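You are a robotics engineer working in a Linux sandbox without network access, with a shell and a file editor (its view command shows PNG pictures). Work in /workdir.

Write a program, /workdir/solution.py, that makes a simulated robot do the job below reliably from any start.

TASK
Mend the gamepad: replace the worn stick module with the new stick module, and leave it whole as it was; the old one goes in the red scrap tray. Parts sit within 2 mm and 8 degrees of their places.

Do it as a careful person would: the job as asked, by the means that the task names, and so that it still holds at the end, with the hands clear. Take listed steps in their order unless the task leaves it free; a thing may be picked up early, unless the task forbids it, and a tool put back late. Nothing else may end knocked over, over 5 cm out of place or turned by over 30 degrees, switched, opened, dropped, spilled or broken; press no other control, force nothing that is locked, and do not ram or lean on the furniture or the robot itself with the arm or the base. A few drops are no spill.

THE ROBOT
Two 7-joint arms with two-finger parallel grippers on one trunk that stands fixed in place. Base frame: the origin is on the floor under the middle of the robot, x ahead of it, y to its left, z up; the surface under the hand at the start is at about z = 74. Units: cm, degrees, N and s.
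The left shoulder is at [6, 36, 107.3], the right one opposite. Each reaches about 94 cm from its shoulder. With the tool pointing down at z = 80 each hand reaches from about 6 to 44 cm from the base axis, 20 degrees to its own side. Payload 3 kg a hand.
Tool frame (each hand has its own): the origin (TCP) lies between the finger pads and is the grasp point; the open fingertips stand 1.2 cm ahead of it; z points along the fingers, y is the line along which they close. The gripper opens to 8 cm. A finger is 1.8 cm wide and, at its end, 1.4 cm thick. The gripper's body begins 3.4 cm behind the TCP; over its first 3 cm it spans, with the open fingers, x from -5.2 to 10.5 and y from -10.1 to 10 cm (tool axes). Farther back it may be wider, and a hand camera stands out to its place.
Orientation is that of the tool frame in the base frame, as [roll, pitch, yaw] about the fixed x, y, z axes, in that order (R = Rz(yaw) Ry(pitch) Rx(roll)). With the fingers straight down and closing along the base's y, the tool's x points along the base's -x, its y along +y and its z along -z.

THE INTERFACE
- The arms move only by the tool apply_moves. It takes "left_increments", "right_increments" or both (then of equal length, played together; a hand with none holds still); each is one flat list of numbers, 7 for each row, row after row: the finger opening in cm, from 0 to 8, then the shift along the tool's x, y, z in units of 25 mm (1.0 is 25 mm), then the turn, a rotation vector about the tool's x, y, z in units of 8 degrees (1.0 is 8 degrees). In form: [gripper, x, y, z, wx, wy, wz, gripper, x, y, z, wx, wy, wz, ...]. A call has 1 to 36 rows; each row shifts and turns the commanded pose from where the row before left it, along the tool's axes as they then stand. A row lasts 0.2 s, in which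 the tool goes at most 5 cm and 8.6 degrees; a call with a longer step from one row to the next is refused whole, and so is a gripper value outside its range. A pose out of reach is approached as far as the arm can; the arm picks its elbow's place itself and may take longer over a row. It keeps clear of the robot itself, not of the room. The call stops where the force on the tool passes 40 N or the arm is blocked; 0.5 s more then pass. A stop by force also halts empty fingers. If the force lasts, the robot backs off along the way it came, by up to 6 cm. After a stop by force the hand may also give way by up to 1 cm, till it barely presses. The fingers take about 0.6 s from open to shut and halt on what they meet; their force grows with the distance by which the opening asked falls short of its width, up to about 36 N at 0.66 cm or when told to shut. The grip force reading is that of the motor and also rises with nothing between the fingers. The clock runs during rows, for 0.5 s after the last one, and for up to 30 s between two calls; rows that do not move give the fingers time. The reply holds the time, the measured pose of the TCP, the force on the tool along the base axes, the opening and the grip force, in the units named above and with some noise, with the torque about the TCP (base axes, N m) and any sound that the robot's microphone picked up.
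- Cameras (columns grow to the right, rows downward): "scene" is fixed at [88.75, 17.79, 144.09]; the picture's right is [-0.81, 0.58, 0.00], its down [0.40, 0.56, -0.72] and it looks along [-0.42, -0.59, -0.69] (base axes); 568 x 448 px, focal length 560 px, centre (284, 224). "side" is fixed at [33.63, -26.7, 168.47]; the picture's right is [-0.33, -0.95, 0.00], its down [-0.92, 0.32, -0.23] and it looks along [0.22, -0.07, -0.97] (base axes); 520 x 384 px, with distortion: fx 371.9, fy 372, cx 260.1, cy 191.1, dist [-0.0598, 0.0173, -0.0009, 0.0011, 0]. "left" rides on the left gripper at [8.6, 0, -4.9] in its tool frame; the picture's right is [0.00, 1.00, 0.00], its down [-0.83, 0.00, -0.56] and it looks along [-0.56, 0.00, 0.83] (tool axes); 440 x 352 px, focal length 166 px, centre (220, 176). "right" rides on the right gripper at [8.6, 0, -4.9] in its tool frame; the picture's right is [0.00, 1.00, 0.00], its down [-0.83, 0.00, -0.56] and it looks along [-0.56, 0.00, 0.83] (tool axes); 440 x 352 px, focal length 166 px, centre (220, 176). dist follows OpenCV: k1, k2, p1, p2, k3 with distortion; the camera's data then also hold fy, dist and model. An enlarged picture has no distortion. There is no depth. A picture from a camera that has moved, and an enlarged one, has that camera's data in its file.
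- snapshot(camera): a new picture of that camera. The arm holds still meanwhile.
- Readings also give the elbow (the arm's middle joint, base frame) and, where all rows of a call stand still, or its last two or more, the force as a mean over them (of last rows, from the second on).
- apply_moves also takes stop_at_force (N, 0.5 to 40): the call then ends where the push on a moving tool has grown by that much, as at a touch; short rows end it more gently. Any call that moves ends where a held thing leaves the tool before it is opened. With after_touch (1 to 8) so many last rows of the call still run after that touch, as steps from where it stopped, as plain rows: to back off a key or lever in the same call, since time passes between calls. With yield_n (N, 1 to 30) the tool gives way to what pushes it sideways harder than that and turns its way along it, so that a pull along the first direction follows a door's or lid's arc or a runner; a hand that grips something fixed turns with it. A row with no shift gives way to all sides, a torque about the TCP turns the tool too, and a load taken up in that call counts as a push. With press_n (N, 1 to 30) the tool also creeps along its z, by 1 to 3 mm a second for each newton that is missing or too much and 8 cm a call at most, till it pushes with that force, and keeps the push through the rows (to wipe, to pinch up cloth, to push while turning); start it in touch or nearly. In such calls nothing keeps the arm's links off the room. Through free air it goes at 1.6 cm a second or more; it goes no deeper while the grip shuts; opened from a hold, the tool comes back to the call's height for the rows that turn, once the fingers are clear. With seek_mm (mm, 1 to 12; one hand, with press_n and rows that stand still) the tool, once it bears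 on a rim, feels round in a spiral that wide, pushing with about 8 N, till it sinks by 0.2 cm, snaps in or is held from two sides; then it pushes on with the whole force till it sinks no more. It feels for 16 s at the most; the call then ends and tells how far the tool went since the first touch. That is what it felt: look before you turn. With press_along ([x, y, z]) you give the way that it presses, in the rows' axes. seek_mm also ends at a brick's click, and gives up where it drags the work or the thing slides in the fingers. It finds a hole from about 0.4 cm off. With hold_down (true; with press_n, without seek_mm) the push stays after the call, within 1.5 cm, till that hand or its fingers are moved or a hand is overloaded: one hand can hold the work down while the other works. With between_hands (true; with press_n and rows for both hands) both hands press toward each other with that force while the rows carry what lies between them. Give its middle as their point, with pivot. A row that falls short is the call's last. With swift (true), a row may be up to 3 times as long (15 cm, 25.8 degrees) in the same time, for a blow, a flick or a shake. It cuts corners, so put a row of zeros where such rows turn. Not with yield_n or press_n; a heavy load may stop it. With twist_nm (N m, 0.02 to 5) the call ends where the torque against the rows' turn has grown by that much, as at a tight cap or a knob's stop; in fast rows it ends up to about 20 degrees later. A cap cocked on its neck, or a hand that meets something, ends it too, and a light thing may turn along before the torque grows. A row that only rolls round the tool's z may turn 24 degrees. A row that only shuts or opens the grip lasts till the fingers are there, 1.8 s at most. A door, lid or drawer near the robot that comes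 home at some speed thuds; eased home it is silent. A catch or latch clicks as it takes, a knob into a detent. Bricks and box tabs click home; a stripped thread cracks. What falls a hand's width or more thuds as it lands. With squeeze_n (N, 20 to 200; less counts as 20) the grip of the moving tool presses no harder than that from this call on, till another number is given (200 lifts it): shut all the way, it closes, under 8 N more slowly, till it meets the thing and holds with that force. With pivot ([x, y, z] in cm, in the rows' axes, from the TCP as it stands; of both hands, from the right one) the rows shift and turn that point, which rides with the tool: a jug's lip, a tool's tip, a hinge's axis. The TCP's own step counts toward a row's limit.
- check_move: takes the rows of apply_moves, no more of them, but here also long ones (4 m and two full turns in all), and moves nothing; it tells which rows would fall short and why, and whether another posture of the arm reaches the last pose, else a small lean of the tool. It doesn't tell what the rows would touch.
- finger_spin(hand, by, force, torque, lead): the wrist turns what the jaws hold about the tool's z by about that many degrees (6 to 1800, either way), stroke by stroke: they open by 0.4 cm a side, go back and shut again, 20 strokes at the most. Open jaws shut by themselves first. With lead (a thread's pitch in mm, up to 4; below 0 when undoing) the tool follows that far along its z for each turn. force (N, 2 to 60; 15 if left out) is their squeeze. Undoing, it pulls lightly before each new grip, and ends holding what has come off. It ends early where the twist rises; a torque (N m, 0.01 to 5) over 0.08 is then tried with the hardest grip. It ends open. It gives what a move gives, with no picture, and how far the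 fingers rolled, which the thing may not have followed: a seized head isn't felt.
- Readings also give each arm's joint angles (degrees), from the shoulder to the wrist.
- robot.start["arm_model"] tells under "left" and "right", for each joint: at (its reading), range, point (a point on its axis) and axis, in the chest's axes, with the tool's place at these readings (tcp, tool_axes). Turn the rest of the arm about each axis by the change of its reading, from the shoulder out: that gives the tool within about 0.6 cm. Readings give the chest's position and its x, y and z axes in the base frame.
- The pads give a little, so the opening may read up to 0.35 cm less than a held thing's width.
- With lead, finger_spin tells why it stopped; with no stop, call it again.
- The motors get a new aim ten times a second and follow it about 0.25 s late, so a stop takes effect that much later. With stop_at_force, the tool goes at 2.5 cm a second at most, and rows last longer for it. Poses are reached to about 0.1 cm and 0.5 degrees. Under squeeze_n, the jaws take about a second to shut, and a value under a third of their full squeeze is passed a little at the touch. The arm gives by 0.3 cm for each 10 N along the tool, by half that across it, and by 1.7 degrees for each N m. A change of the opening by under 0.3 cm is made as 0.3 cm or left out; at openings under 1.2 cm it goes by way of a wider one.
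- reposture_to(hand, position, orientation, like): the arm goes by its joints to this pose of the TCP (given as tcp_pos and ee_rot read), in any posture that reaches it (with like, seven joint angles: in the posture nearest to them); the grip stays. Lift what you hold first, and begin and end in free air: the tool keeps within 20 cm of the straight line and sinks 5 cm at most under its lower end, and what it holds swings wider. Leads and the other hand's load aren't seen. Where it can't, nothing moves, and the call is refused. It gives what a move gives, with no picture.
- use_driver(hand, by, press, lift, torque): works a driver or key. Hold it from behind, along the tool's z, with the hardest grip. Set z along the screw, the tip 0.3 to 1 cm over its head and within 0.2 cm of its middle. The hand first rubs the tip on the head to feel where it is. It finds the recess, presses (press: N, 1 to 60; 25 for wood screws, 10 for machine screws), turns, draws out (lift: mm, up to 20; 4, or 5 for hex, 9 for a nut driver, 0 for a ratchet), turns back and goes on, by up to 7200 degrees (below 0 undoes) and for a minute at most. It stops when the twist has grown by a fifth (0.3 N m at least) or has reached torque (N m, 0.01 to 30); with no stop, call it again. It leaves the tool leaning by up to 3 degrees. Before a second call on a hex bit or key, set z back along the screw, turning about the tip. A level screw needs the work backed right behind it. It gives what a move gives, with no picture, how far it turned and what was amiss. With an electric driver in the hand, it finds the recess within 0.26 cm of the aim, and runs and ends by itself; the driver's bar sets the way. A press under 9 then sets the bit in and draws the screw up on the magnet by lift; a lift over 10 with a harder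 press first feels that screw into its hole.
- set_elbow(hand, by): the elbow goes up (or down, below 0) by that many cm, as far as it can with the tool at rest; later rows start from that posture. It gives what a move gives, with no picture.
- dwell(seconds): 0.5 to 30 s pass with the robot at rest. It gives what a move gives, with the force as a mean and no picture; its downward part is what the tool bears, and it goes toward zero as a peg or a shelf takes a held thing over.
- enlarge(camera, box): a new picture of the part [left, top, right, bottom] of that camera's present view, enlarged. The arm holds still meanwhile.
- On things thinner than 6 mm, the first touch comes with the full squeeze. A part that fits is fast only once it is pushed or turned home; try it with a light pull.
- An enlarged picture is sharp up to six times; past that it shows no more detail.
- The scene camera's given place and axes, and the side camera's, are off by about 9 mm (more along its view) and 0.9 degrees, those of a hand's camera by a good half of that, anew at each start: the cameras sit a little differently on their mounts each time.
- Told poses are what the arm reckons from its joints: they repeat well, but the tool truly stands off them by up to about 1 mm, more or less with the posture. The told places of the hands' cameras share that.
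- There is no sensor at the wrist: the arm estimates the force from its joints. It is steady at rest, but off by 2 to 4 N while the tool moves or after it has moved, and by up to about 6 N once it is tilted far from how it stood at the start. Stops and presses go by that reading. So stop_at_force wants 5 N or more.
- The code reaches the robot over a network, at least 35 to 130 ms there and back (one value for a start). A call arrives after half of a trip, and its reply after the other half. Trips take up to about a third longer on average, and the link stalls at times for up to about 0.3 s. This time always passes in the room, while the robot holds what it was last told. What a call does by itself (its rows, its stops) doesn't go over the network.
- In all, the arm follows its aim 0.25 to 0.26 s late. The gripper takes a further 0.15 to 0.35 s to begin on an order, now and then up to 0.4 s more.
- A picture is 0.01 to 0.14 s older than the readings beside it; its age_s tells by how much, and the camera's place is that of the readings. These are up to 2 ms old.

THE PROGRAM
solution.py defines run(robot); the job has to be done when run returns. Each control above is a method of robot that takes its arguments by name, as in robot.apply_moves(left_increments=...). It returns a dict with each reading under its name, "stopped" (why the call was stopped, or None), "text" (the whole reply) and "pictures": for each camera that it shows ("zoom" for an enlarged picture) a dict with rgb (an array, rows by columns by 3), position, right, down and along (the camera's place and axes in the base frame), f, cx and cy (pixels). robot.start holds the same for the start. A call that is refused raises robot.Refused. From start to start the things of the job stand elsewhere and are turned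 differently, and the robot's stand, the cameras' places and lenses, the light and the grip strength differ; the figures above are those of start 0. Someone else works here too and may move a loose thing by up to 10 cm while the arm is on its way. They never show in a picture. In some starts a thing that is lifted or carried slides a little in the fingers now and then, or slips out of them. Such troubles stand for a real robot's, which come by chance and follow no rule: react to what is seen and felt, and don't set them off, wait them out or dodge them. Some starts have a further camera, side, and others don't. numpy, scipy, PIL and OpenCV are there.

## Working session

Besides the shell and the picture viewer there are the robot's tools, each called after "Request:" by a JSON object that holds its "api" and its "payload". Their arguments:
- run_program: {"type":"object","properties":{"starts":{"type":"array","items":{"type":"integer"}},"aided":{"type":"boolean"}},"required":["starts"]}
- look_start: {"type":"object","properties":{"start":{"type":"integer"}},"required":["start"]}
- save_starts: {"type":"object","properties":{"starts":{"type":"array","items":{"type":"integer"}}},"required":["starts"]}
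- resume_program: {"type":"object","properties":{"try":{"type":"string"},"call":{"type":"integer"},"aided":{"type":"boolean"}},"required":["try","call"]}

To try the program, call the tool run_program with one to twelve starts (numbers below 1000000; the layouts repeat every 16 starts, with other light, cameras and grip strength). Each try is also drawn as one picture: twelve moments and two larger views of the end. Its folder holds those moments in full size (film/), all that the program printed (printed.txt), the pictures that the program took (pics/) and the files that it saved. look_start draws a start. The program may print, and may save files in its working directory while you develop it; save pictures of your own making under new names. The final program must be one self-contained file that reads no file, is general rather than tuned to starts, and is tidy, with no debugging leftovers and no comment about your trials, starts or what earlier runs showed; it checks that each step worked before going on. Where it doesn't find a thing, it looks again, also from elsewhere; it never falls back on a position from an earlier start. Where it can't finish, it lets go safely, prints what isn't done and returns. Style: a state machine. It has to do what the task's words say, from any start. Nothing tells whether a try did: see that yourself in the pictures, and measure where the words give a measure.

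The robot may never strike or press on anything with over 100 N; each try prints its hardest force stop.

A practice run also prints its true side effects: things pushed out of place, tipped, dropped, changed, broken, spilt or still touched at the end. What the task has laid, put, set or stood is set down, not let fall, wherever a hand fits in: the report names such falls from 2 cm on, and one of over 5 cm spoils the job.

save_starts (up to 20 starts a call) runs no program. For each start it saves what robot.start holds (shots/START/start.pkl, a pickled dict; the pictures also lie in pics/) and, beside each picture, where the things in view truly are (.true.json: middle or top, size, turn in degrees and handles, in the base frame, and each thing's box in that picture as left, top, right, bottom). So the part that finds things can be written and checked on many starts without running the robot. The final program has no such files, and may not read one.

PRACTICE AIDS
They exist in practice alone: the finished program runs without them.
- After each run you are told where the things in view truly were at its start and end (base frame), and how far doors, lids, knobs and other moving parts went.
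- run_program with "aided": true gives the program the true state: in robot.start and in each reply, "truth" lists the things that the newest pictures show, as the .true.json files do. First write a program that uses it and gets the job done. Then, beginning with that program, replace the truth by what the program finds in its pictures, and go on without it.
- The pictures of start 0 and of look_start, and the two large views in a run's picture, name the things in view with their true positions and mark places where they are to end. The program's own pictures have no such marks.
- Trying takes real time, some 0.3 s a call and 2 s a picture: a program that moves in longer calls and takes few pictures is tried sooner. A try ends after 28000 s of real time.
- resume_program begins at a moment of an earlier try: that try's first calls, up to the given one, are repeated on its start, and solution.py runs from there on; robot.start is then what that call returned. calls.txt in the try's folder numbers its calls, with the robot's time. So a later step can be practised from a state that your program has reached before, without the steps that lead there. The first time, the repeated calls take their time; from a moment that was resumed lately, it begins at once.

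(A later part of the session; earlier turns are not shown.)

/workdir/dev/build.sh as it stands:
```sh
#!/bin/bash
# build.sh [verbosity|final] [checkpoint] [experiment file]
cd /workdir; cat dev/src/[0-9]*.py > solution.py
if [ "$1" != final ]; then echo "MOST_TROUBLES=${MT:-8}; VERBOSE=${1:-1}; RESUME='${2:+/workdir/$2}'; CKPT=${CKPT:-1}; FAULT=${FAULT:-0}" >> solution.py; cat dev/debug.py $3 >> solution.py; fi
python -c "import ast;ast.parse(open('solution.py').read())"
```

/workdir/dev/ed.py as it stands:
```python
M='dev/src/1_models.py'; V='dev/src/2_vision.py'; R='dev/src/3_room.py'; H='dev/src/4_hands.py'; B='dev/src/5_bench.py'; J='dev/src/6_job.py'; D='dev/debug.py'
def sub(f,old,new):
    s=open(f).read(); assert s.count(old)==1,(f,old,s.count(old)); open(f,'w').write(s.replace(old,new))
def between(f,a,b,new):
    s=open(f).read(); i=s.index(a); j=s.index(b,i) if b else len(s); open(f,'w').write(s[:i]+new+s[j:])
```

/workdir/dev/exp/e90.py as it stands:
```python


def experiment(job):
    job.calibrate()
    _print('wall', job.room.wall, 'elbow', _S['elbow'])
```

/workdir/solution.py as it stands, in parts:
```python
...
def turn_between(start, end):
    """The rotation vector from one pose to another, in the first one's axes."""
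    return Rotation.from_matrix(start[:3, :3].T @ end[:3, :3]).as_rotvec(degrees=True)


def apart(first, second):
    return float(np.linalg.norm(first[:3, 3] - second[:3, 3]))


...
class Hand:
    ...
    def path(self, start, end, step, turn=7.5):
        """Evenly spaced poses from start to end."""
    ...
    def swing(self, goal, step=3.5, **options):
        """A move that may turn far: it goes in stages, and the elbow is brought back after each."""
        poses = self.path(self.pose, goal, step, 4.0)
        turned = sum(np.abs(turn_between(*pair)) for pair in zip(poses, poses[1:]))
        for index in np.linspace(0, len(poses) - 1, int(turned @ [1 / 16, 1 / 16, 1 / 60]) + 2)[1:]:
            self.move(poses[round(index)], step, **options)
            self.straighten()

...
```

Request:
{"api": "resume_program", "payload": {"try": "runs/124_start5007", "call": 25, "aided": true}}

```text
start 5007: the program ran to its end; ended at 78 s after 35 calls; force stops 0; side effects: none; picture: runs/125_start5007/film.png
truly, at the start (base frame, cm): gamepad shell middle [51.7, -30.6, 75.9], turned -117.0 degrees; stick module middle [57.0, -14.7, 76.0], turned -91.0 degrees; faceplate middle [53.4, -31.5, 76.8], turned -117.0 degrees; thumb cap middle [53.5, -29.4, 78.1], turned -117.0 degrees; thumb cap middle [51.7, -32.7, 78.1], turned -117.0 degrees; direction disc middle [56.2, -27.5, 77.7], turned -117.0 degrees; red scrap tray top [45.0, -9.5, 74.4], turned 90.0 degrees; wiring chart middle [79.4, 21.5, 92.8], turned -90.0 degrees; pink parts holder middle [57.0, -14.7, 74.5], turned -91.0 degrees; blue plug middle [47.4, 2.6, 74.6], turned -90.0 degrees; blue plug middle [47.4, 7.4, 74.6], turned -90.0 degrees; orange plug middle [47.4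, 13.6, 74.5], turned -90.0 degrees; red scrap tray middle [45.0, -9.5, 75.0], turned -90.0 degrees; orange plug middle [47.4, 18.4, 74.5], turned -90.0 degrees; gamepad leaflet middle [81.3, -29.8, 87.3], turned -93.0 degrees; green plug middle [47.7, 24.6, 74.6], turned -90.0 degrees
truly, at the end (base frame, cm): gamepad shell middle [51.7, -30.6, 75.9], turned -117.0 degrees; stick module middle [57.0, -14.7, 76.0], turned -91.0 degrees; faceplate middle [53.4, -31.5, 76.8], turned -117.0 degrees; thumb cap middle [53.5, -29.4, 78.1], turned -117.0 degrees; thumb cap middle [51.7, -32.7, 78.1], turned -117.0 degrees; direction disc middle [56.2, -27.5, 77.7], turned -117.0 degrees; red scrap tray top [45.0, -9.5, 74.4], turned 90.0 degrees; pink parts holder middle [57.0, -14.7, 74.5], turned -91.0 degrees; red scrap tray middle [45.0, -9.5, 75.0], turned -90.0 degrees; gamepad leaflet middle [81.3, -29.8, 87.3], turned -93.0 degrees; blue plug middle [47.4, 2.6, 74.6], turned -90.0 degrees; green lead middle [36.2, 27.0, 74.3]; orange lead middle [36.2, 16.0, 74.3]; green plug middle [47.7, 29.4, 74.6], turned -90.0 degrees; green plug middle [47.7, 24.6, 74.6], turned -90.0 degrees; blue plug middle [47.4, 7.4, 74.6], turned -90.0 degrees
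wall -53.5 elbow 12.780000000000001
```

```bash
cd /workdir; cut -c1-200 runs/125_start5007/log.txt; grep -n "LEAN\|leant" -r runs/11[89]_start31413/*.txt runs/12[0-3]_start31413/*.txt | head
```

```text
> calibrate  #25 t38 elb 99
   #26 r [42.46, -26.05, 79.2] [179.9, 0.0, -179.8] F [0.4, 0.5, 0.8] w 7.96 E [ 20 -32 136] [ 17  12  -2 159   3   9  13] {} 
   #27 r [42.5, -25.92, 88.22] [179.9, 0.0, -179.8] F [0.4, -0.1, 0.1] w 7.96 E [ 10 -35 140] [ 18  -7  -3 160   0  26  16] {} 
   REPOST [ 10 -34 140] [ 11  -6   5 160   2  26  14]
   #29 r [58.0, -20.67, 101.03] [179.9, -0.2, -179.8] F [0.5, 0.3, 1.5] w 7.96 E [ 15 -33 138] [ 11   3   5 124   0  53  16] {} 
   REPOST [ 16 -33 138] [ 11   3   5 124   0  53  16]
   f1 fit gamepad (54.05 -30.98 74.03 y-116.3 t0.0) d [0.26 0.17 0.  ] [ 0.   0.  -2.3] right 1.00 direc 1.00 left  1.00 facep 1.00 gamep 0.92 all 0.99 T[-0.6 -0.5  1. ] y-117.0 t0 [ 0.02  0.18 -1.11 
   #33 r [62.82, -21.87, 100.99] [179.6, -0.4, -144.8] F [0.1, 0.3, 0.8] w 7.96 E [ 19 -33 137] [  8  10   6 115  -1  56 -21] {} 
   REPOST [ 19 -32 137] [ 24  10 -10 115   2  56 -23]
   #35 r [67.54, -23.14, 101.05] [-180.0, 0.1, -109.7] F [-1.0, 0.2, 0.7] w 7.96 E [ 23 -32 135] [ 18  17  -7 105   3  58 -60] {} 
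   f2 fit gamepad (53.68 -31.65 74.03 y-116.6 t0.0) d [ 0.76 -0.04  0.  ] [ 0.   0.  -0.3] right 0.99 direc 0.96 left  0.99 facep 1.00 gamep 0.74 all 0.95 T[-0.2  0.2  1. ] y-117.0 t0 [-0.71  0.02 -1.
   #38 r [55.58, -27.16, 101.07] [180.0, -0.2, -74.6] F [1.6, 1.2, 0.8] w 7.96 E [ 12 -35 139] [ 16  -3  -6 132  -1  51 -95] {} 
   REPOST [ 12 -35 139] [ 16  -3  -6 132  -1  52 -94]
   #40 r [43.67, -31.18, 100.98] [-179.8, -0.3, -39.6] F [1.9, 1.6, 2.1] w 7.96 E [  0 -39 139] [  17  -26  -10  154   -6   51 -129] {} 
   REPOST [  0 -33 139] [  -6  -26   13  154    7   51 -139]
   #42 r [43.58, -31.05, 95.99] [179.9, 0.1, -39.5] F [1.1, -0.1, 2.2] w 7.96 E [  3 -34 140] [  -5  -20   14  157    7   42 -138] {} 
   f3 fit gamepad (53.40 -31.46 74.03 y-117.5 t0.0) d [-0.04 -0.33  0.  ] [ 0.   0.  -0.9] right 0.99 direc 0.96 left  0.99 facep 1.00 gamep 0.84 all 0.97 T[ 0.1 -0.1  1. ] y-117.0 t0 [-0.49 -0.09 -1.
   #45 r [57.25, -30.15, 95.93] [179.4, 0.2, -70.5] F [-1.0, 0.5, 1.0] w 7.96 E [ 16 -35 138] [ -10    4   16  132   -1   45 -102] {} 
   REPOST [ 16 -35 138] [   7    4    0  132    0   45 -103]
   #47 r [57.13, -30.08, 89.09] [179.6, 0.1, -70.3] F [-1.1, -0.6, 1.6] w 7.96 E [ 20 -34 137] [   6   11    0  134    0   35 -103] {} 
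   REPOST [ 20 -34 137] [  15   11   -8  134    3   35 -105]
   f4 fit gamepad (53.41 -31.46 74.03 y-117.5 t0.0) d [-0.01  0.    0.  ] [0. 0. 0.] right 1.00 direc 0.97 left  1.00 facep 1.00 gamep 0.84 all 0.97 T[ 0.1 -0.1  1. ] y-117.0 t0 [-0.55 -0.11 -1.39  0.
   #51 r [54.76, -27.63, 89.13] [-179.9, -0.2, -110.0] F [1.3, -0.3, 0.8] w 7.96 E [ 18 -33 137] [ 20   8 -10 138   2  33 -62] {} 
   #52 r [54.79, -27.73, 86.04] [180.0, -0.1, -110.0] F [-1.8, -0.9, 0.9] w 7.96 E [ 20 -32 136] [ 20  13 -10 138   4  29 -63] {} 
   f5 fit gamepad (53.41 -31.45 74.03 y-117.5 t0.0) d [-0.01 -0.    0.  ] [ 0.  0. -0.] right 0.99 direc 0.98 left  1.00 facep 1.00 gamep 0.87 all 0.98 T[ 0.1 -0.1  1. ] y-117.0 t0 [-0.57 -0.1  -1.38 
   #55 r [54.79, -27.77, 89.07] [180.0, -0.1, -110.0] F [-0.4, -0.8, -0.3] w 7.96 E [ 18 -33 137] [ 20   8 -10 138   2  33 -62] {} 
   #56 r [53.78, -27.67, 89.0] [179.9, 0.3, -140.0] F [0.9, -0.8, 0.6] w 7.96 E [ 18 -33 138] [ 22   7 -12 140   3  32 -33] {} 
   #57 r [52.66, -27.48, 89.04] [179.8, 0.0, -170.0] F [0.8, 0.2, 2.1] w 7.96 E [ 17 -33 138] [ 24   6 -14 142   3  32  -2] {} 
   REPOST [ 17 -34 138] [ 17   6  -7 142   2  32  -1]
   f6 fit gamepad (53.40 -31.46 74.03 y-117.5 t0.0) d [0.01 0.   0.  ] [0. 0. 0.] right 1.00 direc 0.98 left  1.00 facep 1.00 gamep 0.89 all 0.98 T[ 0.1 -0.1  1. ] y-117.0 t0 [-0.56 -0.12 -1.39  0.08 
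runs/120_start31413/printed.txt:1:apply_ [33.61, -41.07, 104.25] [-179.6, 0.0, 179.7] F [0.6, 0.5, 1.6] [21, -57, -30, 164, -27, 71, 13] [-14, -48, 131] ["right joints allow a turn about the tool's z of: [180.0, -250.0]", 'the right forearm leant on something, up to 40 N', 'stops so far: 1', 'stopped in row 4 (right hand): the arm was blocked; the commanded pose is now the measured one']
runs/120_start31413/printed.txt:2:apply_ [34.36, -39.75, 104.77] [-179.6, 0.0, 179.7] F [1.3, -0.5, 1.1] [21, -54, -26, 163, -23, 70, 13] [-13, -47, 132] ["right joints allow a turn about the tool's z of: [180.0, -260.0]", 'the right forearm leant on something, up to 40 N', 'stops so far: 2', 'stopped in row 2 (right hand): the arm was blocked; the commanded pose is now the measured one']
```

```bash
cd /workdir; for r in 108_start116 111_start132 116_start139 111_start127 105_start107 105_start109 105_start111 108_start118 124_start25028 124_start5005 116_start143; do echo "== $r"; grep -h "^> " runs/$r/log.txt | awk '{e=$NF; if (e!=last) print prev" -> "$0; last=e; prev=$0}' | tail -3; done
```

```text
== 108_start116
> feel_table  #14 t16 elb 99 -> > calibrate  #24 t36 elb 18
> calibrate  #24 t36 elb 18 -> > take_stock  #57 t78 elb 16
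> seek new module #381 t554 elb 16 -> > take_up new module #421 t605 elb 14
== 111_start132
> feel_table  #13 t16 elb 99 -> > calibrate  #23 t35 elb 18
> calibrate  #23 t35 elb 18 -> > take_stock  #56 t77 elb 15
> seek faceplate #422 t607 elb 15 -> > take_up faceplate #466 t663 elb 14
== 116_start139
> calibrate  #22 t34 elb 20 -> > take_stock  #51 t69 elb 18
> take_off right cap #94 t135 elb 18 -> > park right cap #113 t163 elb 15
> take_up right cap #592 t836 elb 15 -> > fit right cap #612 t864 elb 14
== 111_start127
> calibrate  #25 t38 elb 19 -> > take_stock  #60 t83 elb 18
> take_up faceplate #391 t576 elb 18 -> > fit faceplate #409 t601 elb 17
> seek faceplate #470 t698 elb 17 -> > take_up faceplate #514 t754 elb 15
== 105_start107
> feel_table  #14 t17 elb 99 -> > calibrate  #22 t35 elb 19
> calibrate  #22 t35 elb 19 -> > choose  #54 t73 elb 17
> take_up new module #370 t528 elb 17 -> > fit new module #388 t554 elb 16
== 105_start109
> feel_table  #15 t19 elb 99 -> > calibrate  #25 t38 elb 18
> calibrate  #25 t38 elb 18 -> > choose  #57 t77 elb 17
> take_off right cap #67 t92 elb 17 -> > park right cap #82 t114 elb 16
== 105_start111
 -> > survey  #4 t6 elb 99
> feel_table  #15 t18 elb 99 -> > calibrate  #25 t36 elb 18
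> calibrate  #25 t36 elb 18 -> > choose  #60 t78 elb 16
== 108_start118
> feel_table  #15 t21 elb 99 -> > calibrate  #25 t41 elb 18
> calibrate  #25 t41 elb 18 -> > take_stock  #58 t86 elb 17
> take_off faceplate #229 t355 elb 17 -> > park faceplate #256 t404 elb 16
== 124_start25028
 -> > survey  #5 t7 elb 99
> feel_table  #15 t17 elb 99 -> > calibrate  #25 t37 elb 18
> calibrate  #25 t37 elb 18 -> > take_stock  #58 t80 elb 16
== 124_start5005
> feel_table  #15 t18 elb 99 -> > calibrate  #25 t38 elb 18
> calibrate  #25 t38 elb 18 -> > take_stock  #57 t79 elb 17
> take_off right cap #67 t95 elb 17 -> > park right cap #86 t122 elb 16
== 116_start143
 -> > survey  #4 t6 elb 99
> feel_table  #16 t19 elb 99 -> > calibrate  #26 t39 elb 18
> calibrate  #26 t39 elb 18 -> > take_stock  #61 t83 elb 16
```

```bash
cd /workdir; cp -r dev/src dev/src_before_v4; python - <<'EOF'
exec(open('dev/ed.py').read())
sub(H,'''        """A move that may turn far: it goes in stages, and the elbow is brought back after each."""
        poses = self.path(self.pose, goal, step, 4.0)
        turned = sum(np.abs(turn_between(*pair)) for pair in zip(poses, poses[1:]))
        for index in np.linspace(0, len(poses) - 1, int(turned @ [1 / 16, 1 / 16, 1 / 60]) + 2)[1:]:
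''','''        """A move that may go far: it is made in stages, with the elbow brought back after each."""
        poses = self.path(self.pose, goal, step, 4.0)
        turned = sum(np.abs(turn_between(*pair)) for pair in zip(poses, poses[1:]))
        stages = int(turned @ [1 / 16, 1 / 16, 1 / 60] + apart(self.pose, goal) / 16.0) + 1
        for index in np.linspace(0, len(poses) - 1, stages + 1)[1:]:
''')
EOF
dev/build.sh 2 runs/124_start5007/ck_025.pkl dev/exp/e90.py; grep -n "def apart" -A4 solution.py
```

```text
49:def apart(first, second):
50-    return float(np.linalg.norm(first[:3, 3] - second[:3, 3]))
51-
52-
53-def askew(first, second):
```

Request:
{"api": "resume_program", "payload": {"try": "runs/124_start5007", "call": 25, "aided": true}}

```text
start 5007: the program ran to its end; ended at 81 s after 37 calls; force stops 0; side effects: none; picture: runs/126_start5007/film.png
truly, at the start (base frame, cm): gamepad shell middle [51.7, -30.6, 75.9], turned -117.0 degrees; stick module middle [57.0, -14.7, 76.0], turned -91.0 degrees; faceplate middle [53.4, -31.5, 76.8], turned -117.0 degrees; thumb cap middle [53.5, -29.4, 78.1], turned -117.0 degrees; thumb cap middle [51.7, -32.7, 78.1], turned -117.0 degrees; direction disc middle [56.2, -27.5, 77.7], turned -117.0 degrees; red scrap tray top [45.0, -9.5, 74.4], turned 90.0 degrees; wiring chart middle [79.4, 21.5, 92.8], turned -90.0 degrees; pink parts holder middle [57.0, -14.7, 74.5], turned -91.0 degrees; blue plug middle [47.4, 2.6, 74.6], turned -90.0 degrees; blue plug middle [47.4, 7.4, 74.6], turned -90.0 degrees; orange plug middle [47.4, 13.6, 74.5], turned -90.0 degrees; red scrap tray middle [45.0, -9.5, 75.0], turned -90.0 degrees; orange plug middle [47.4, 18.4, 74.5],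 turned -90.0 degrees; gamepad leaflet middle [81.3, -29.8, 87.3], turned -93.0 degrees; green plug middle [47.7, 24.6, 74.6], turned -90.0 degrees
truly, at the end (base frame, cm): gamepad shell middle [51.7, -30.6, 75.9], turned -117.0 degrees; stick module middle [57.0, -14.7, 76.0], turned -91.0 degrees; faceplate middle [53.4, -31.5, 76.8], turned -117.0 degrees; thumb cap middle [53.5, -29.4, 78.1], turned -117.0 degrees; thumb cap middle [51.7, -32.7, 78.1], turned -117.0 degrees; direction disc middle [56.2, -27.5, 77.7], turned -117.0 degrees; red scrap tray top [45.0, -9.5, 74.4], turned 90.0 degrees; pink parts holder middle [57.0, -14.7, 74.5], turned -91.0 degrees; red scrap tray middle [45.0, -9.5, 75.0], turned -90.0 degrees; gamepad leaflet middle [81.3, -29.8, 87.3], turned -93.0 degrees; blue plug middle [47.4, 2.6, 74.6], turned -90.0 degrees; green lead middle [36.2, 27.0, 74.3]; lens brush middle [37.0, 49.0, 78.4], turned -90.0 degrees; orange lead middle [36.2, 16.0, 74.3]; green plug middle [47.7, 29.4, 74.6], turned -90.0 degrees; green plug middle [47.7, 24.6, 74.6], turned -90.0 degrees
wall -53.5 elbow 15.909999999999997
```

```bash
cd /workdir; dev/build.sh final; awk 'length>100{print FILENAME": "FNR}' solution.py; wc -l solution.py; cp solution.py dev/final_v4.py; grep -n -i "truth\|open(\|pickle\|debug\|VERBOSE" solution.py; sed -n 1,48p solution.py; python -m pyflakes solution.py 2>&1 | head
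```

```text
1808 solution.py
"""Mend the gamepad: swap its worn stick module for the new one.

The right hand does the work and looks through its own camera; the left hand holds the pad down
while a part is pulled. Every thing is a set of rounded prisms that is first found by its colours
and then fitted to the edges in a close picture. A state machine (class Job) takes the caps, the
disc, the faceplate and the worn module off, fits the new module and puts the rest back on.

Units are cm, degrees and N. Poses are 4 x 4 matrices with z up. A hand's pose has its origin at
the TCP, its y along the line on which the fingers close and its camera on the -x side.
"""
import contextlib
import copy
import itertools
import re

import cv2
import numpy as np
from scipy import ndimage
from scipy.spatial.transform import Rotation
from scipy.stats import theilslopes


class Trouble(Exception):
    """A step did not turn out as it should."""


# ------------------------------------------------------------------------------------------ poses

def pose(x=0.0, y=0.0, z=0.0, yaw=0.0, lean=0.0):
    """The pose at a point, turned by yaw; a lean above 0 tips its underside toward its x."""
    matrix = np.eye(4)
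    matrix[:3, :3] = Rotation.from_euler("ZY", [yaw, -lean], degrees=True).as_matrix()
    matrix[:3, 3] = x, y, z
    return matrix


def twist(step):
    """The pose made of a shift and a rotation vector."""
    matrix = pose(*step[:3])
    matrix[:3, :3] = Rotation.from_rotvec(step[3:], degrees=True).as_matrix()
    return matrix


def turn_between(start, end):
    """The rotation vector from one pose to another, in the first one's axes."""
    return Rotation.from_matrix(start[:3, :3].T @ end[:3, :3]).as_rotvec(degrees=True)


python3.13: No module named pyflakes
```

Request:
{"api": "run_program", "payload": {"starts": [300,301,302,303,304,305,306,307,308,309,310,311], "aided": false}}

```text
start 300: the program ran to its end; ended at 890 s after 661 calls; force stops 0; side effects: none; picture: runs/127_start300/film.png
truly, at the start (base frame, cm): gamepad shell middle [59.3, -24.1, 75.9], turned -97.0 degrees; stick module middle [48.1, -5.4, 76.0], turned -119.0 degrees; faceplate middle [61.3, -24.3, 76.8], turned -97.0 degrees; thumb cap middle [60.6, -22.3, 78.1], turned -97.0 degrees; thumb cap middle [60.2, -26.1, 78.1], turned -97.0 degrees; direction disc middle [62.4, -19.6, 77.7], turned -97.0 degrees; red scrap tray top [42.9, -28.2, 74.4], turned -121.0 degrees; wiring chart middle [79.4, 21.5, 92.8], turned -90.0 degrees; red scrap tray middle [42.9, -28.2, 75.0], turned 59.0 degrees; blue plug middle [47.4, 2.6, 74.6], turned -90.0 degrees; pink parts holder middle [48.1, -5.4, 74.5], turned -119.0 degrees; blue plug middle [47.4, 7.4, 74.6], turned -90.0 degrees; orange plug middle [47.4, 13.6, 74.5], turned -90.0 degrees; gamepad leaflet middle [80.2, -29.0, 87.3], turned -91.0 degrees; orange plug middle [47.4, 18.4, 74.5],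 turned -90.0 degrees; green plug middle [47.7, 24.6, 74.6], turned -90.0 degrees
truly, at the end (base frame, cm): gamepad shell middle [59.6, -24.3, 75.9], turned -97.0 degrees; stick module middle [60.9, -22.5, 76.8], turned -97.0 degrees; faceplate middle [61.6, -24.5, 76.8], turned -97.0 degrees; thumb cap middle [60.9, -22.5, 78.1], turned -98.0 degrees; thumb cap middle [60.4, -26.3, 78.1], turned -97.0 degrees; direction disc middle [62.7, -19.8, 77.7], turned -110.0 degrees; worn stick module middle [43.0, -28.0, 75.8], turned -92.0 degrees; red scrap tray top [42.9, -28.2, 74.4], turned -121.0 degrees; gamepad leaflet middle [80.2, -29.0, 87.3], turned -91.0 degrees; red scrap tray middle [42.9, -28.2, 75.0], turned 59.0 degrees; pink parts holder middle [48.1, -5.4, 74.5], turned -119.0 degrees; green lead middle [36.2, 27.0, 74.3]; orange lead middle [36.2, 16.0, 74.3]; green plug middle [47.7, 29.4, 74.6], turned -90.0 degrees; green plug middle [47.7, 24.6, 74.6], turned -90.0 degrees; small spray bottle middle [44.0, 49.5, 79.3], turned -90.0 degrees

start 301: the program ran to its end; ended at 913 s after 682 calls; force stops 0; side effects: none; picture: runs/127_start301/film.png
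truly, at the start (base frame, cm): gamepad shell middle [42.2, -33.7, 75.9], turned -98.0 degrees; stick module middle [44.3, -15.0, 76.0], turned -115.0 degrees; faceplate middle [44.2, -34.0, 76.8], turned -98.0 degrees; thumb cap middle [43.6, -32.0, 78.1], turned -98.0 degrees; thumb cap middle [43.1, -35.8, 78.1], turned -98.0 degrees; direction disc middle [45.4, -29.3, 77.7], turned -98.0 degrees; red scrap tray top [57.4, -23.0, 74.4], turned 83.0 degrees; blue plug middle [47.4, 2.6, 74.6], turned -90.0 degrees; blue plug middle [47.4, 7.4, 74.6], turned -90.0 degrees; pink parts holder middle [44.3, -15.0, 74.5], turned -115.0 degrees; red scrap tray middle [57.4, -23.0, 75.0], turned -97.0 degrees; orange plug middle [47.4, 13.6, 74.5], turned -90.0 degrees; wiring chart middle [79.4, 21.5, 92.8], turned -90.0 degrees; gamepad leaflet middle [77.9, -26.6, 87.3], turned -94.0 degrees; orange plug middle [47.4, 18.4, 74.5], turned -90.0 degrees; blue lead middle [36.2, 5.0, 74.3]
truly, at the end (base frame, cm): gamepad shell middle [42.0, -33.7, 75.9], turned -98.0 degrees; stick module middle [43.4, -32.0, 76.8], turned -98.0 degrees; faceplate middle [44.0, -34.0, 76.8], turned -98.0 degrees; thumb cap middle [43.4, -32.0, 78.1], turned -90.0 degrees; thumb cap middle [42.8, -35.8, 78.1], turned -98.0 degrees; direction disc middle [45.2, -29.3, 77.7], turned -98.0 degrees; worn stick module middle [57.4, -22.9, 75.8], turned -98.0 degrees; red scrap tray top [57.4, -23.0, 74.4], turned 83.0 degrees; red scrap tray middle [57.4, -23.0, 75.0], turned -97.0 degrees; pink parts holder middle [44.3, -15.0, 74.5], turned -115.0 degrees; green lead middle [36.2, 27.0, 74.3]; lens brush middle [37.0, 49.0, 78.4], turned -90.0 degrees; orange lead middle [36.2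, 16.0, 74.3]; green plug middle [47.7, 29.4, 74.6], turned -90.0 degrees; green plug middle [47.7, 24.6, 74.6], turned -90.0 degrees; small spray bottle middle [44.0, 49.5, 79.3], turned -90.0 degrees
fit: the faceplate has shifted in the fingers
take_up: the left cap has been moved

start 302: the program ran to its end; ended at 983 s after 760 calls; force stops 0; side effects: none; picture: runs/127_start302/film.png
truly, at the start (base frame, cm): gamepad shell middle [72.4, -28.4, 75.9], turned -89.0 degrees; stick module middle [63.0, -12.0, 76.0], turned -93.0 degrees; faceplate middle [74.4, -28.4, 76.8], turned -89.0 degrees; thumb cap middle [73.4, -26.5, 78.1], turned -89.0 degrees; thumb cap middle [73.5, -30.3, 78.1], turned -89.0 degrees; direction disc middle [74.9, -23.6, 77.7], turned -89.0 degrees; red scrap tray top [56.4, -23.2, 74.4], turned 159.0 degrees; blue lead middle [46.2, 0.0, 74.3]; orange lead middle [46.2, 11.0, 74.3]; red scrap tray middle [56.4, -23.2, 75.0], turned -21.0 degrees; blue plug middle [57.4, 2.4, 74.6], turned -90.0 degrees; orange plug middle [57.4, 8.6, 74.5], turned -90.0 degrees; blue plug middle [57.4, -2.4, 74.6], turned -90.0 degrees; orange plug middle [57.4, 13.4, 74.5], turned -90.0 degrees; green lead middle [46.2, 22.0, 74.3]; green plug middle [57.7, 19.6, 74.6], turned -90.0 degrees
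truly, at the end (base frame, cm): gamepad shell middle [72.5, -29.1, 75.9], turned -90.0 degrees; stick module middle [73.6, -27.2, 76.8], turned -89.0 degrees; faceplate middle [74.5, -29.1, 76.8], turned -90.0 degrees; thumb cap middle [73.6, -27.2, 78.1], turned -90.0 degrees; thumb cap middle [73.6, -31.0, 78.1], turned -86.0 degrees; direction disc middle [75.1, -24.3, 77.7], turned -90.0 degrees; worn stick module middle [56.3, -23.3, 75.8], turned -92.0 degrees; red scrap tray top [56.4, -23.2, 74.4], turned 159.0 degrees; gamepad leaflet middle [92.3, -31.8, 87.3], turned -88.0 degrees; red scrap tray middle [56.4, -23.2, 75.0], turned -21.0 degrees; pink parts holder middle [63.0, -12.0, 74.5], turned -93.0 degrees; lens brush middle [47.0, 44.0, 78.4], turned -90.0 degrees; green lead middle [46.2, 22.0, 74.3]; small spray bottle middle [54.0, 44.5, 79.3], turned -90.0 degrees; blue plug middle [57.4, -2.4, 74.6], turned -90.0 degrees; orange lead middle [46.2, 11.0, 74.3]

start 303: the program ran to its end; ended at 873 s after 652 calls; force stops 0; side effects: none; picture: runs/127_start303/film.png
truly, at the start (base frame, cm): gamepad shell middle [51.7, -30.5, 75.9], turned -117.0 degrees; stick module middle [57.0, -14.7, 76.0], turned -91.0 degrees; faceplate middle [53.4, -31.4, 76.8], turned -117.0 degrees; thumb cap middle [53.5, -29.3, 78.1], turned -117.0 degrees; thumb cap middle [51.8, -32.7, 78.1], turned -117.0 degrees; direction disc middle [56.2, -27.5, 77.7], turned -117.0 degrees; red scrap tray top [45.0, -9.5, 74.4], turned 90.0 degrees; pink parts holder middle [57.0, -14.7, 74.5], turned -91.0 degrees; wiring chart middle [79.4, 21.5, 92.8], turned -90.0 degrees; blue plug middle [47.4, 2.6, 74.6], turned -90.0 degrees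; blue plug middle [47.4, 7.4, 74.6], turned -90.0 degrees; red scrap tray middle [45.0, -9.5, 75.0], turned -90.0 degrees; orange plug middle [47.4, 13.6, 74.5], turned -90.0 degrees; orange plug middle [47.4, 18.4, 74.5], turned -90.0 degrees; gamepad leaflet middle [81.3, -29.8, 87.3], turned -93.0 degrees; blue lead middle [36.2, 5.0, 74.3]
truly, at the end (base frame, cm): gamepad shell middle [51.5, -30.8, 75.9], turned -117.0 degrees; stick module middle [53.3, -29.6, 76.8], turned -117.0 degrees; faceplate middle [53.3, -31.7, 76.8], turned -117.0 degrees; thumb cap middle [53.3, -29.6, 78.1], turned -116.0 degrees; thumb cap middle [51.6, -33.0, 78.1], turned -117.0 degrees; direction disc middle [55.9, -27.7, 77.7], turned -117.0 degrees; worn stick module middle [45.1, -9.4, 75.8], turned -121.0 degrees; red scrap tray top [45.0, -9.5, 74.4], turned 90.0 degrees; pink parts holder middle [57.0, -14.7, 74.5], turned -91.0 degrees; gamepad leaflet middle [81.3, -29.8, 87.3], turned -93.0 degrees; green lead middle [36.2, 27.0, 74.3]; red scrap tray middle [45.0, -9.5, 75.0], turned -90.0 degrees; lens brush middle [37.0, 49.0, 78.4], turned -90.0 degrees; orange lead middle [36.2, 16.0, 74.3]; green plug middle [47.7, 29.4, 74.6], turned -90.0 degrees; small spray bottle middle [44.0, 49.5, 79.3], turned -90.0 degrees

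start 304: the program ran to its end; ended at 1144 s after 844 calls; force stops 0; side effects: none; picture: runs/127_start304/film.png
truly, at the start (base frame, cm): gamepad shell middle [48.5, -26.6, 75.9], turned -104.0 degrees; stick module middle [60.9, -18.2, 76.0], turned -112.0 degrees; faceplate middle [50.5, -27.1, 76.8], turned -104.0 degrees; thumb cap middle [50.0, -25.0, 78.1], turned -104.0 degrees; thumb cap middle [49.1, -28.7, 78.1], turned -104.0 degrees; direction disc middle [52.2, -22.6, 77.7], turned -104.0 degrees; red scrap tray top [65.8, -31.8, 74.4], turned 56.0 degrees; blue plug middle [52.4, -2.4, 74.6], turned -90.0 degrees; blue plug middle [52.4, 2.4, 74.6], turned -90.0 degrees; orange plug middle [52.4, 8.6, 74.5], turned -90.0 degrees; orange plug middle [52.4, 13.4, 74.5], turned -90.0 degrees; wiring chart middle [84.4, 16.5, 92.8], turned -90.0 degrees; blue lead middle [41.2, 0.0, 74.3]; pink parts holder middle [60.9, -18.2, 74.5], turned -112.0 degrees; green plug middle [52.7, 19.6, 74.6], turned -90.0 degrees; orange lead middle [41.2, 11.0, 74.3]
truly, at the end (base frame, cm): gamepad shell middle [47.9, -26.3, 75.9], turned -104.0 degrees; stick module middle [49.4, -24.7, 76.8], turned -104.0 degrees; faceplate middle [49.8, -26.8, 76.8], turned -104.0 degrees; thumb cap middle [49.4, -24.7, 78.1], turned -124.0 degrees; thumb cap middle [48.5, -28.4, 78.1], turned -104.0 degrees; direction disc middle [51.6, -22.2, 77.7], turned -104.0 degrees; worn stick module middle [65.6, -31.8, 75.8], turned -93.0 degrees; red scrap tray top [65.8, -31.8, 74.4], turned 56.0 degrees; pink parts holder middle [60.9, -18.2, 74.5], turned -112.0 degrees; red scrap tray middle [65.8, -31.8, 75.0], turned -124.0 degrees;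 lens brush middle [42.0, 44.0, 78.4], turned -90.0 degrees; blue plug middle [52.4, -2.4, 74.6], turned -90.0 degrees; green lead middle [41.2, 22.0, 74.3]; small spray bottle middle [49.0, 44.5, 79.3], turned -90.0 degrees; gamepad leaflet middle [84.6, -31.9, 87.3], turned -94.0 degrees; blue lead middle [41.2, 0.0, 74.3]
fit: the faceplate has slipped
rescue: there is no free spot for the faceplate

start 305: the program ran to its end; ended at 798 s after 600 calls; force stops 0; side effects: none; picture: runs/127_start305/film.png
truly, at the start (base frame, cm): gamepad shell middle [57.9, -29.5, 75.9], turned -93.0 degrees; stick module middle [74.2, -14.3, 76.0], turned -85.0 degrees; faceplate middle [59.9, -29.6, 76.8], turned -93.0 degrees; thumb cap middle [59.1, -27.7, 78.1], turned -93.0 degrees; thumb cap middle [58.9, -31.5, 78.1], turned -93.0 degrees; direction disc middle [60.8, -24.9, 77.7], turned -93.0 degrees; red scrap tray top [55.0, -9.5, 74.4], turned 90.0 degrees; blue lead middle [46.2, 5.0, 74.3]; blue plug middle [57.4, 2.6, 74.6], turned -90.0 degrees; red scrap tray middle [55.0, -9.5, 75.0], turned -90.0 degrees; blue plug middle [57.4, 7.4, 74.6], turned -90.0 degrees; orange plug middle [57.4, 13.6, 74.5], turned -90.0 degrees; orange lead middle [46.2, 16.0, 74.3]; orange plug middle [57.4, 18.4, 74.5], turned -90.0 degrees; green plug middle [57.7, 24.6, 74.6], turned -90.0 degrees; green lead middle [46.2, 27.0, 74.3]
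truly, at the end (base frame, cm): gamepad shell middle [57.8, -29.8, 75.9], turned -92.0 degrees; stick module middle [58.9, -27.9, 76.8], turned -92.0 degrees; faceplate middle [59.7, -29.8, 76.8], turned -92.0 degrees; thumb cap middle [58.9, -27.9, 78.1], turned -92.0 degrees; thumb cap middle [58.8, -31.7, 78.1], turned -92.0 degrees; direction disc middle [60.5, -25.0, 77.7], turned -92.0 degrees; worn stick module middle [55.1, -9.3, 75.8], turned -123.0 degrees; red scrap tray top [55.0, -9.5, 74.4], turned 90.0 degrees; red scrap tray middle [55.0, -9.5, 75.0], turned -90.0 degrees; pink parts holder middle [74.2, -14.3, 74.5], turned -85.0 degrees; gamepad leaflet middle [90.7, -28.9, 87.3], turned -98.0 degrees; green lead middle [46.2, 27.0, 74.3]; lens brush middle [47.0, 49.0, 78.4], turned -90.0 degrees; orange lead middle [46.2, 16.0, 74.3]; blue plug middle [57.4, 2.6, 74.6], turned -90.0 degrees; small spray bottle middle [54.0, 49.5, 79.3], turned -90.0 degrees

start 306: the program ran to its end; ended at 926 s after 692 calls; force stops 0; side effects: none; picture: runs/127_start306/film.png
truly, at the start (base frame, cm): gamepad shell middle [60.4, -31.9, 75.9], turned -108.0 degrees; stick module middle [64.2, -17.3, 76.0], turned -109.0 degrees; faceplate middle [62.3, -32.5, 76.8], turned -108.0 degrees; thumb cap middle [62.1, -30.4, 78.1], turned -108.0 degrees; thumb cap middle [60.8, -34.0, 78.1], turned -108.0 degrees; direction disc middle [64.4, -28.1, 77.7], turned -108.0 degrees; red scrap tray top [52.0, -13.0, 74.4], turned 16.0 degrees; blue plug middle [52.4, 2.6, 74.6], turned -90.0 degrees; blue plug middle [52.4, 7.4, 74.6], turned -90.0 degrees; blue lead middle [41.2, 5.0, 74.3]; red scrap tray middle [52.0, -13.0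, 75.0], turned -164.0 degrees; orange plug middle [52.4, 13.6, 74.5], turned -90.0 degrees; orange lead middle [41.2, 16.0, 74.3]; orange plug middle [52.4, 18.4, 74.5], turned -90.0 degrees; pink parts holder middle [64.2, -17.3, 74.5], turned -109.0 degrees; green plug middle [52.7, 24.6, 74.6], turned -90.0 degrees
truly, at the end (base frame, cm): gamepad shell middle [60.7, -32.2, 75.9], turned -109.0 degrees; stick module middle [62.3, -30.7, 76.8], turned -110.0 degrees; faceplate middle [62.5, -32.8, 76.8], turned -110.0 degrees; thumb cap middle [62.3, -30.7, 78.1], turned -110.0 degrees; thumb cap middle [61.1, -34.3, 78.1], turned -110.0 degrees; direction disc middle [64.7, -28.5, 77.7], turned -110.0 degrees; worn stick module middle [52.2, -12.9, 75.8], turned -93.0 degrees; red scrap tray top [52.0, -13.0, 74.4], turned 16.0 degrees; pink parts holder middle [64.2, -17.3, 74.5], turned -109.0 degrees; gamepad leaflet middle [86.9, -27.4, 87.3], turned -94.0 degrees; red scrap tray middle [52.0, -13.0, 75.0], turned -164.0 degrees; green lead middle [41.2, 27.0, 74.3]; orange lead middle [41.2, 16.0, 74.3]; small spray bottle middle [49.0, 49.5, 79.3], turned -90.0 degrees; green plug middle [52.7, 29.4, 74.6], turned -90.0 degrees; green plug middle [52.7, 24.6, 74.6], turned -90.0 degrees

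start 307: the program ran to its end; ended at 963 s after 746 calls; force stops 0; side effects: none; picture: runs/127_start307/film.png
truly, at the start (base frame, cm): gamepad shell middle [67.4, -40.4, 75.9], turned -100.0 degrees; stick module middle [71.1, -18.0, 76.0], turned -96.0 degrees; faceplate middle [69.4, -40.7, 76.8], turned -100.0 degrees; thumb cap middle [68.8, -38.7, 78.1], turned -100.0 degrees; thumb cap middle [68.2, -42.4, 78.1], turned -100.0 degrees; direction disc middle [70.8, -36.1, 77.7], turned -100.0 degrees; red scrap tray top [59.5, -19.1, 74.4], turned -149.0 degrees; red scrap tray middle [59.5, -19.1, 75.0], turned 31.0 degrees; blue plug middle [62.4, -2.4, 74.6], turned -90.0 degrees; blue lead middle [51.2, 0.0, 74.3]; blue plug middle [62.4, 2.4, 74.6], turned -90.0 degrees; pink parts holder middle [71.1, -18.0, 74.5], turned -96.0 degrees; orange plug middle [62.4, 8.6, 74.5], turned -90.0 degrees; orange lead middle [51.2, 11.0, 74.3]; orange plug middle [62.4, 13.4, 74.5], turned -90.0 degrees; green plug middle [62.7, 19.6, 74.6], turned -90.0 degrees
truly, at the end (base frame, cm): gamepad shell middle [67.5, -40.3, 75.9], turned -99.0 degrees; stick module middle [68.9, -38.6, 76.8], turned -98.0 degrees; faceplate middle [69.5, -40.6, 76.8], turned -99.0 degrees; thumb cap middle [68.9, -38.6, 78.1], turned -99.0 degrees; thumb cap middle [68.3, -42.3, 78.1], turned -63.0 degrees; direction disc middle [70.8, -36.0, 77.7], turned -99.0 degrees; worn stick module middle [59.5, -18.9, 75.8], turned -99.0 degrees; red scrap tray top [59.5, -19.1, 74.4], turned -149.0 degrees; gamepad leaflet middle [87.5, -35.8, 87.3], turned -91.0 degrees; pink parts holder middle [71.1, -18.0, 74.5], turned -96.0 degrees; red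 scrap tray middle [59.5, -19.1, 75.0], turned 31.0 degrees; green lead middle [51.2, 22.0, 74.3]; small spray bottle middle [59.0, 44.5, 79.3], turned -90.0 degrees; orange lead middle [51.2, 11.0, 74.3]; blue plug middle [62.4, -2.4, 74.6], turned -90.0 degrees

start 308: the program ran to its end; ended at 962 s after 700 calls; force stops 0; side effects: none; picture: runs/127_start308/film.png
truly, at the start (base frame, cm): gamepad shell middle [49.1, -36.5, 75.9], turned -90.0 degrees; stick module middle [55.1, -14.4, 76.0], turned -103.0 degrees; faceplate middle [51.1, -36.5, 76.8], turned -90.0 degrees; thumb cap middle [50.2, -34.6, 78.1], turned -90.0 degrees; thumb cap middle [50.2, -38.4, 78.1], turned -90.0 degrees; direction disc middle [51.7, -31.7, 77.7], turned -90.0 degrees; red scrap tray top [45.0, -9.5, 74.4], turned 90.0 degrees; pink parts holder middle [55.1, -14.4, 74.5], turned -103.0 degrees; red scrap tray middle [45.0, -9.5, 75.0], turned -90.0 degrees; blue plug middle [47.4, 2.6, 74.6], turned -90.0 degrees; blue plug middle [47.4, 7.4, 74.6], turned -90.0 degrees; orange plug middle [47.4, 13.6, 74.5], turned -90.0 degrees; blue lead middle [36.2, 5.0, 74.3]; orange plug middle [47.4, 18.4, 74.5], turned -90.0 degrees; gamepad leaflet middle [82.1, -28.2, 87.3], turned -97.0 degrees; orange lead middle [36.2, 16.0, 74.3]
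truly, at the end (base frame, cm): gamepad shell middle [48.9, -36.4, 75.9], turned -89.0 degrees; stick module middle [49.9, -34.5, 76.8], turned -89.0 degrees; faceplate middle [50.8, -36.4, 76.8], turned -89.0 degrees; thumb cap middle [49.9, -34.5, 78.1], turned -89.0 degrees; thumb cap middle [50.0, -38.3, 78.1], turned -89.0 degrees; direction disc middle [51.4, -31.6, 77.7], turned -90.0 degrees; worn stick module middle [44.9, -9.3, 75.8], turned -120.0 degrees; red scrap tray top [45.0, -9.5, 74.4], turned 90.0 degrees; green lead middle [36.2, 27.0, 74.3]; pink parts holder middle [55.1, -14.4, 74.5], turned -103.0 degrees; lens brush middle [37.0, 49.0, 78.4], turned -90.0 degrees; gamepad leaflet middle [82.1, -28.2, 87.3], turned -97.0 degrees; orange lead middle [36.2, 16.0, 74.3]; green plug middle [47.7, 29.4, 74.6], turned -90.0 degrees; green plug middle [47.7, 24.6, 74.6], turned -90.0 degrees; small spray bottle middle [44.0, 49.5, 79.3], turned -90.0 degrees
take_up: the faceplate has been moved

start 309: the program ran to its end; ended at 964 s after 692 calls; force stops 0; side effects: none; picture: runs/127_start309/film.png
truly, at the start (base frame, cm): gamepad shell middle [68.8, -41.3, 75.9], turned -117.0 degrees; stick module middle [77.6, -25.7, 76.0], turned -71.0 degrees; faceplate middle [70.6, -42.3, 76.8], turned -117.0 degrees; thumb cap middle [70.6, -40.1, 78.1], turned -117.0 degrees; thumb cap middle [68.9, -43.5, 78.1], turned -117.0 degrees; direction disc middle [73.3, -38.2, 77.7], turned -117.0 degrees; red scrap tray top [56.0, -24.2, 74.4], turned 54.0 degrees; blue lead middle [51.2, 0.0, 74.3]; blue plug middle [62.4, -2.4, 74.6], turned -90.0 degrees; red scrap tray middle [56.0, -24.2, 75.0], turned -126.0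 degrees; blue plug middle [62.4, 2.4, 74.6], turned -90.0 degrees; orange lead middle [51.2, 11.0, 74.3]; orange plug middle [62.4, 8.6, 74.5], turned -90.0 degrees; orange plug middle [62.4, 13.4, 74.5], turned -90.0 degrees; green lead middle [51.2, 22.0, 74.3]; green plug middle [62.7, 19.6, 74.6], turned -90.0 degrees
truly, at the end (base frame, cm): gamepad shell middle [68.7, -41.6, 75.9], turned -118.0 degrees; stick module middle [70.5, -40.4, 76.8], turned -118.0 degrees; faceplate middle [70.4, -42.5, 76.8], turned -118.0 degrees; thumb cap middle [70.5, -40.4, 78.1], turned -118.0 degrees; thumb cap middle [68.8, -43.8, 78.1], turned -118.0 degrees; direction disc middle [73.2, -38.5, 77.7], turned -118.0 degrees; worn stick module middle [55.9, -24.3, 75.8], turned -110.0 degrees; red scrap tray top [56.0, -24.2, 74.4], turned 54.0 degrees; pink parts holder middle [77.6, -25.7, 74.5], turned -71.0 degrees; gamepad leaflet middle [95.2, -33.9, 87.3], turned -98.0 degrees; red scrap tray middle [56.0, -24.2, 75.0], turned -126.0 degrees; lens brush middle [52.0, 44.0, 78.4], turned -90.0 degrees; green lead middle [51.2, 22.0, 74.3]; small spray bottle middle [59.0, 44.5, 79.3], turned -90.0 degrees; orange lead middle [51.2, 11.0, 74.3]
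move_pad: the gamepad has slipped

start 310: the program ran to its end; ended at 883 s after 672 calls; force stops 0; side effects: none; picture: runs/127_start310/film.png
truly, at the start (base frame, cm): gamepad shell middle [50.8, -35.6, 75.9], turned -84.0 degrees; stick module middle [47.8, -9.2, 76.0], turned -75.0 degrees; faceplate middle [52.8, -35.4, 76.8], turned -84.0 degrees; thumb cap middle [51.7, -33.6, 78.1], turned -84.0 degrees; thumb cap middle [52.1, -37.3, 78.1], turned -84.0 degrees; direction disc middle [52.9, -30.5, 77.7], turned -84.0 degrees; red scrap tray top [53.4, -19.7, 74.4], turned -55.0 degrees; blue plug middle [47.4, 2.6, 74.6], turned -90.0 degrees; pink parts holder middle [47.8, -9.2, 74.5], turned -75.0 degrees; blue lead middle [36.2, 5.0, 74.3]; blue plug middle [47.4, 7.4, 74.6], turned -90.0 degrees; orange plug middle [47.4, 13.6, 74.5], turned -90.0 degrees; orange lead middle [36.2, 16.0, 74.3]; red scrap tray middle [53.4, -19.7, 75.0], turned 125.0 degrees; orange plug middle [47.4, 18.4, 74.5], turned -90.0 degrees; green plug middle [47.7, 24.6, 74.6], turned -90.0 degrees
truly, at the end (base frame, cm): gamepad shell middle [50.7, -35.6, 75.9], turned -84.0 degrees; stick module middle [51.5, -33.5, 76.8], turned -84.0 degrees; faceplate middle [52.6, -35.3, 76.8], turned -84.0 degrees; thumb cap middle [51.5, -33.5, 78.1], turned -84.0 degrees; thumb cap middle [52.0, -37.3, 78.1], turned -84.0 degrees; direction disc middle [52.7, -30.5, 77.7], turned -84.0 degrees; worn stick module middle [53.5, -19.5, 75.8], turned -85.0 degrees; red scrap tray top [53.4, -19.7, 74.4], turned -55.0 degrees; red scrap tray middle [53.4, -19.7, 75.0], turned 125.0 degrees; green lead middle [36.2, 27.0, 74.3]; gamepad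 leaflet middle [80.4, -24.6, 87.3], turned -83.0 degrees; lens brush middle [37.0, 49.0, 78.4], turned -90.0 degrees; orange lead middle [36.2, 16.0, 74.3]; pink parts holder middle [47.8, -9.2, 74.5], turned -75.0 degrees; green plug middle [47.7, 29.4, 74.6], turned -90.0 degrees; green plug middle [47.7, 24.6, 74.6], turned -90.0 degrees
fit: the faceplate has shifted in the fingers

start 311: the program ran to its end; ended at 955 s after 715 calls; force stops 0; side effects: none; picture: runs/127_start311/film.png
truly, at the start (base frame, cm): gamepad shell middle [60.2, -38.6, 75.9], turned -46.0 degrees; stick module middle [66.5, -18.1, 76.0], turned -96.0 degrees; faceplate middle [61.7, -37.2, 76.8], turned -46.0 degrees; thumb cap middle [59.7, -36.4, 78.1], turned -46.0 degrees; thumb cap middle [62.3, -39.2, 78.1], turned -46.0 degrees; direction disc middle [58.8, -33.3, 77.7], turned -46.0 degrees; red scrap tray top [57.4, -15.4, 74.4], turned 92.0 degrees; blue lead middle [46.2, -5.0, 74.3]; orange lead middle [46.2, 6.0, 74.3]; blue plug middle [57.4, -2.6, 74.6], turned -90.0 degrees; orange plug middle [57.4, 3.6, 74.5], turned -90.0 degrees; blue plug middle [57.5, -7.4, 74.6], turned -90.0 degrees; orange plug middle [57.4, 8.4, 74.5], turned -90.0 degrees; green plug middle [57.7, 14.6, 74.6], turned -90.0 degrees; red scrap tray middle [57.4, -15.4, 75.0], turned -88.0 degrees; green lead middle [46.2, 17.0, 74.3]
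truly, at the end (base frame, cm): gamepad shell middle [60.1, -38.7, 75.9], turned -47.0 degrees; stick module middle [59.6, -36.6, 76.8], turned -47.0 degrees; faceplate middle [61.5, -37.3, 76.8], turned -47.0 degrees; thumb cap middle [59.6, -36.6, 78.1], turned -47.0 degrees; thumb cap middle [62.2, -39.3, 78.1], turned -47.0 degrees; direction disc middle [58.7, -33.4, 77.7], turned -48.0 degrees; worn stick module middle [57.2, -15.2, 75.8], turned -152.0 degrees; red scrap tray top [57.4, -15.4, 74.4], turned 92.0 degrees; gamepad leaflet middle [87.6, -38.3, 87.3], turned -97.0 degrees; pink parts holder middle [66.5, -18.1, 74.5], turned -96.0 degrees; red scrap tray middle [57.4, -15.4, 75.0], turned -88.0 degrees; lens brush middle [47.0, 39.0, 78.4], turned -90.0 degrees; small spray bottle middle [54.0, 39.5, 79.3], turned -90.0 degrees; green lead middle [46.2, 17.0, 74.3]; blue plug middle [57.5, -7.4, 74.6], turned -90.0 degrees; blue plug middle [57.4, -2.6, 74.6], turned -90.0 degrees
```

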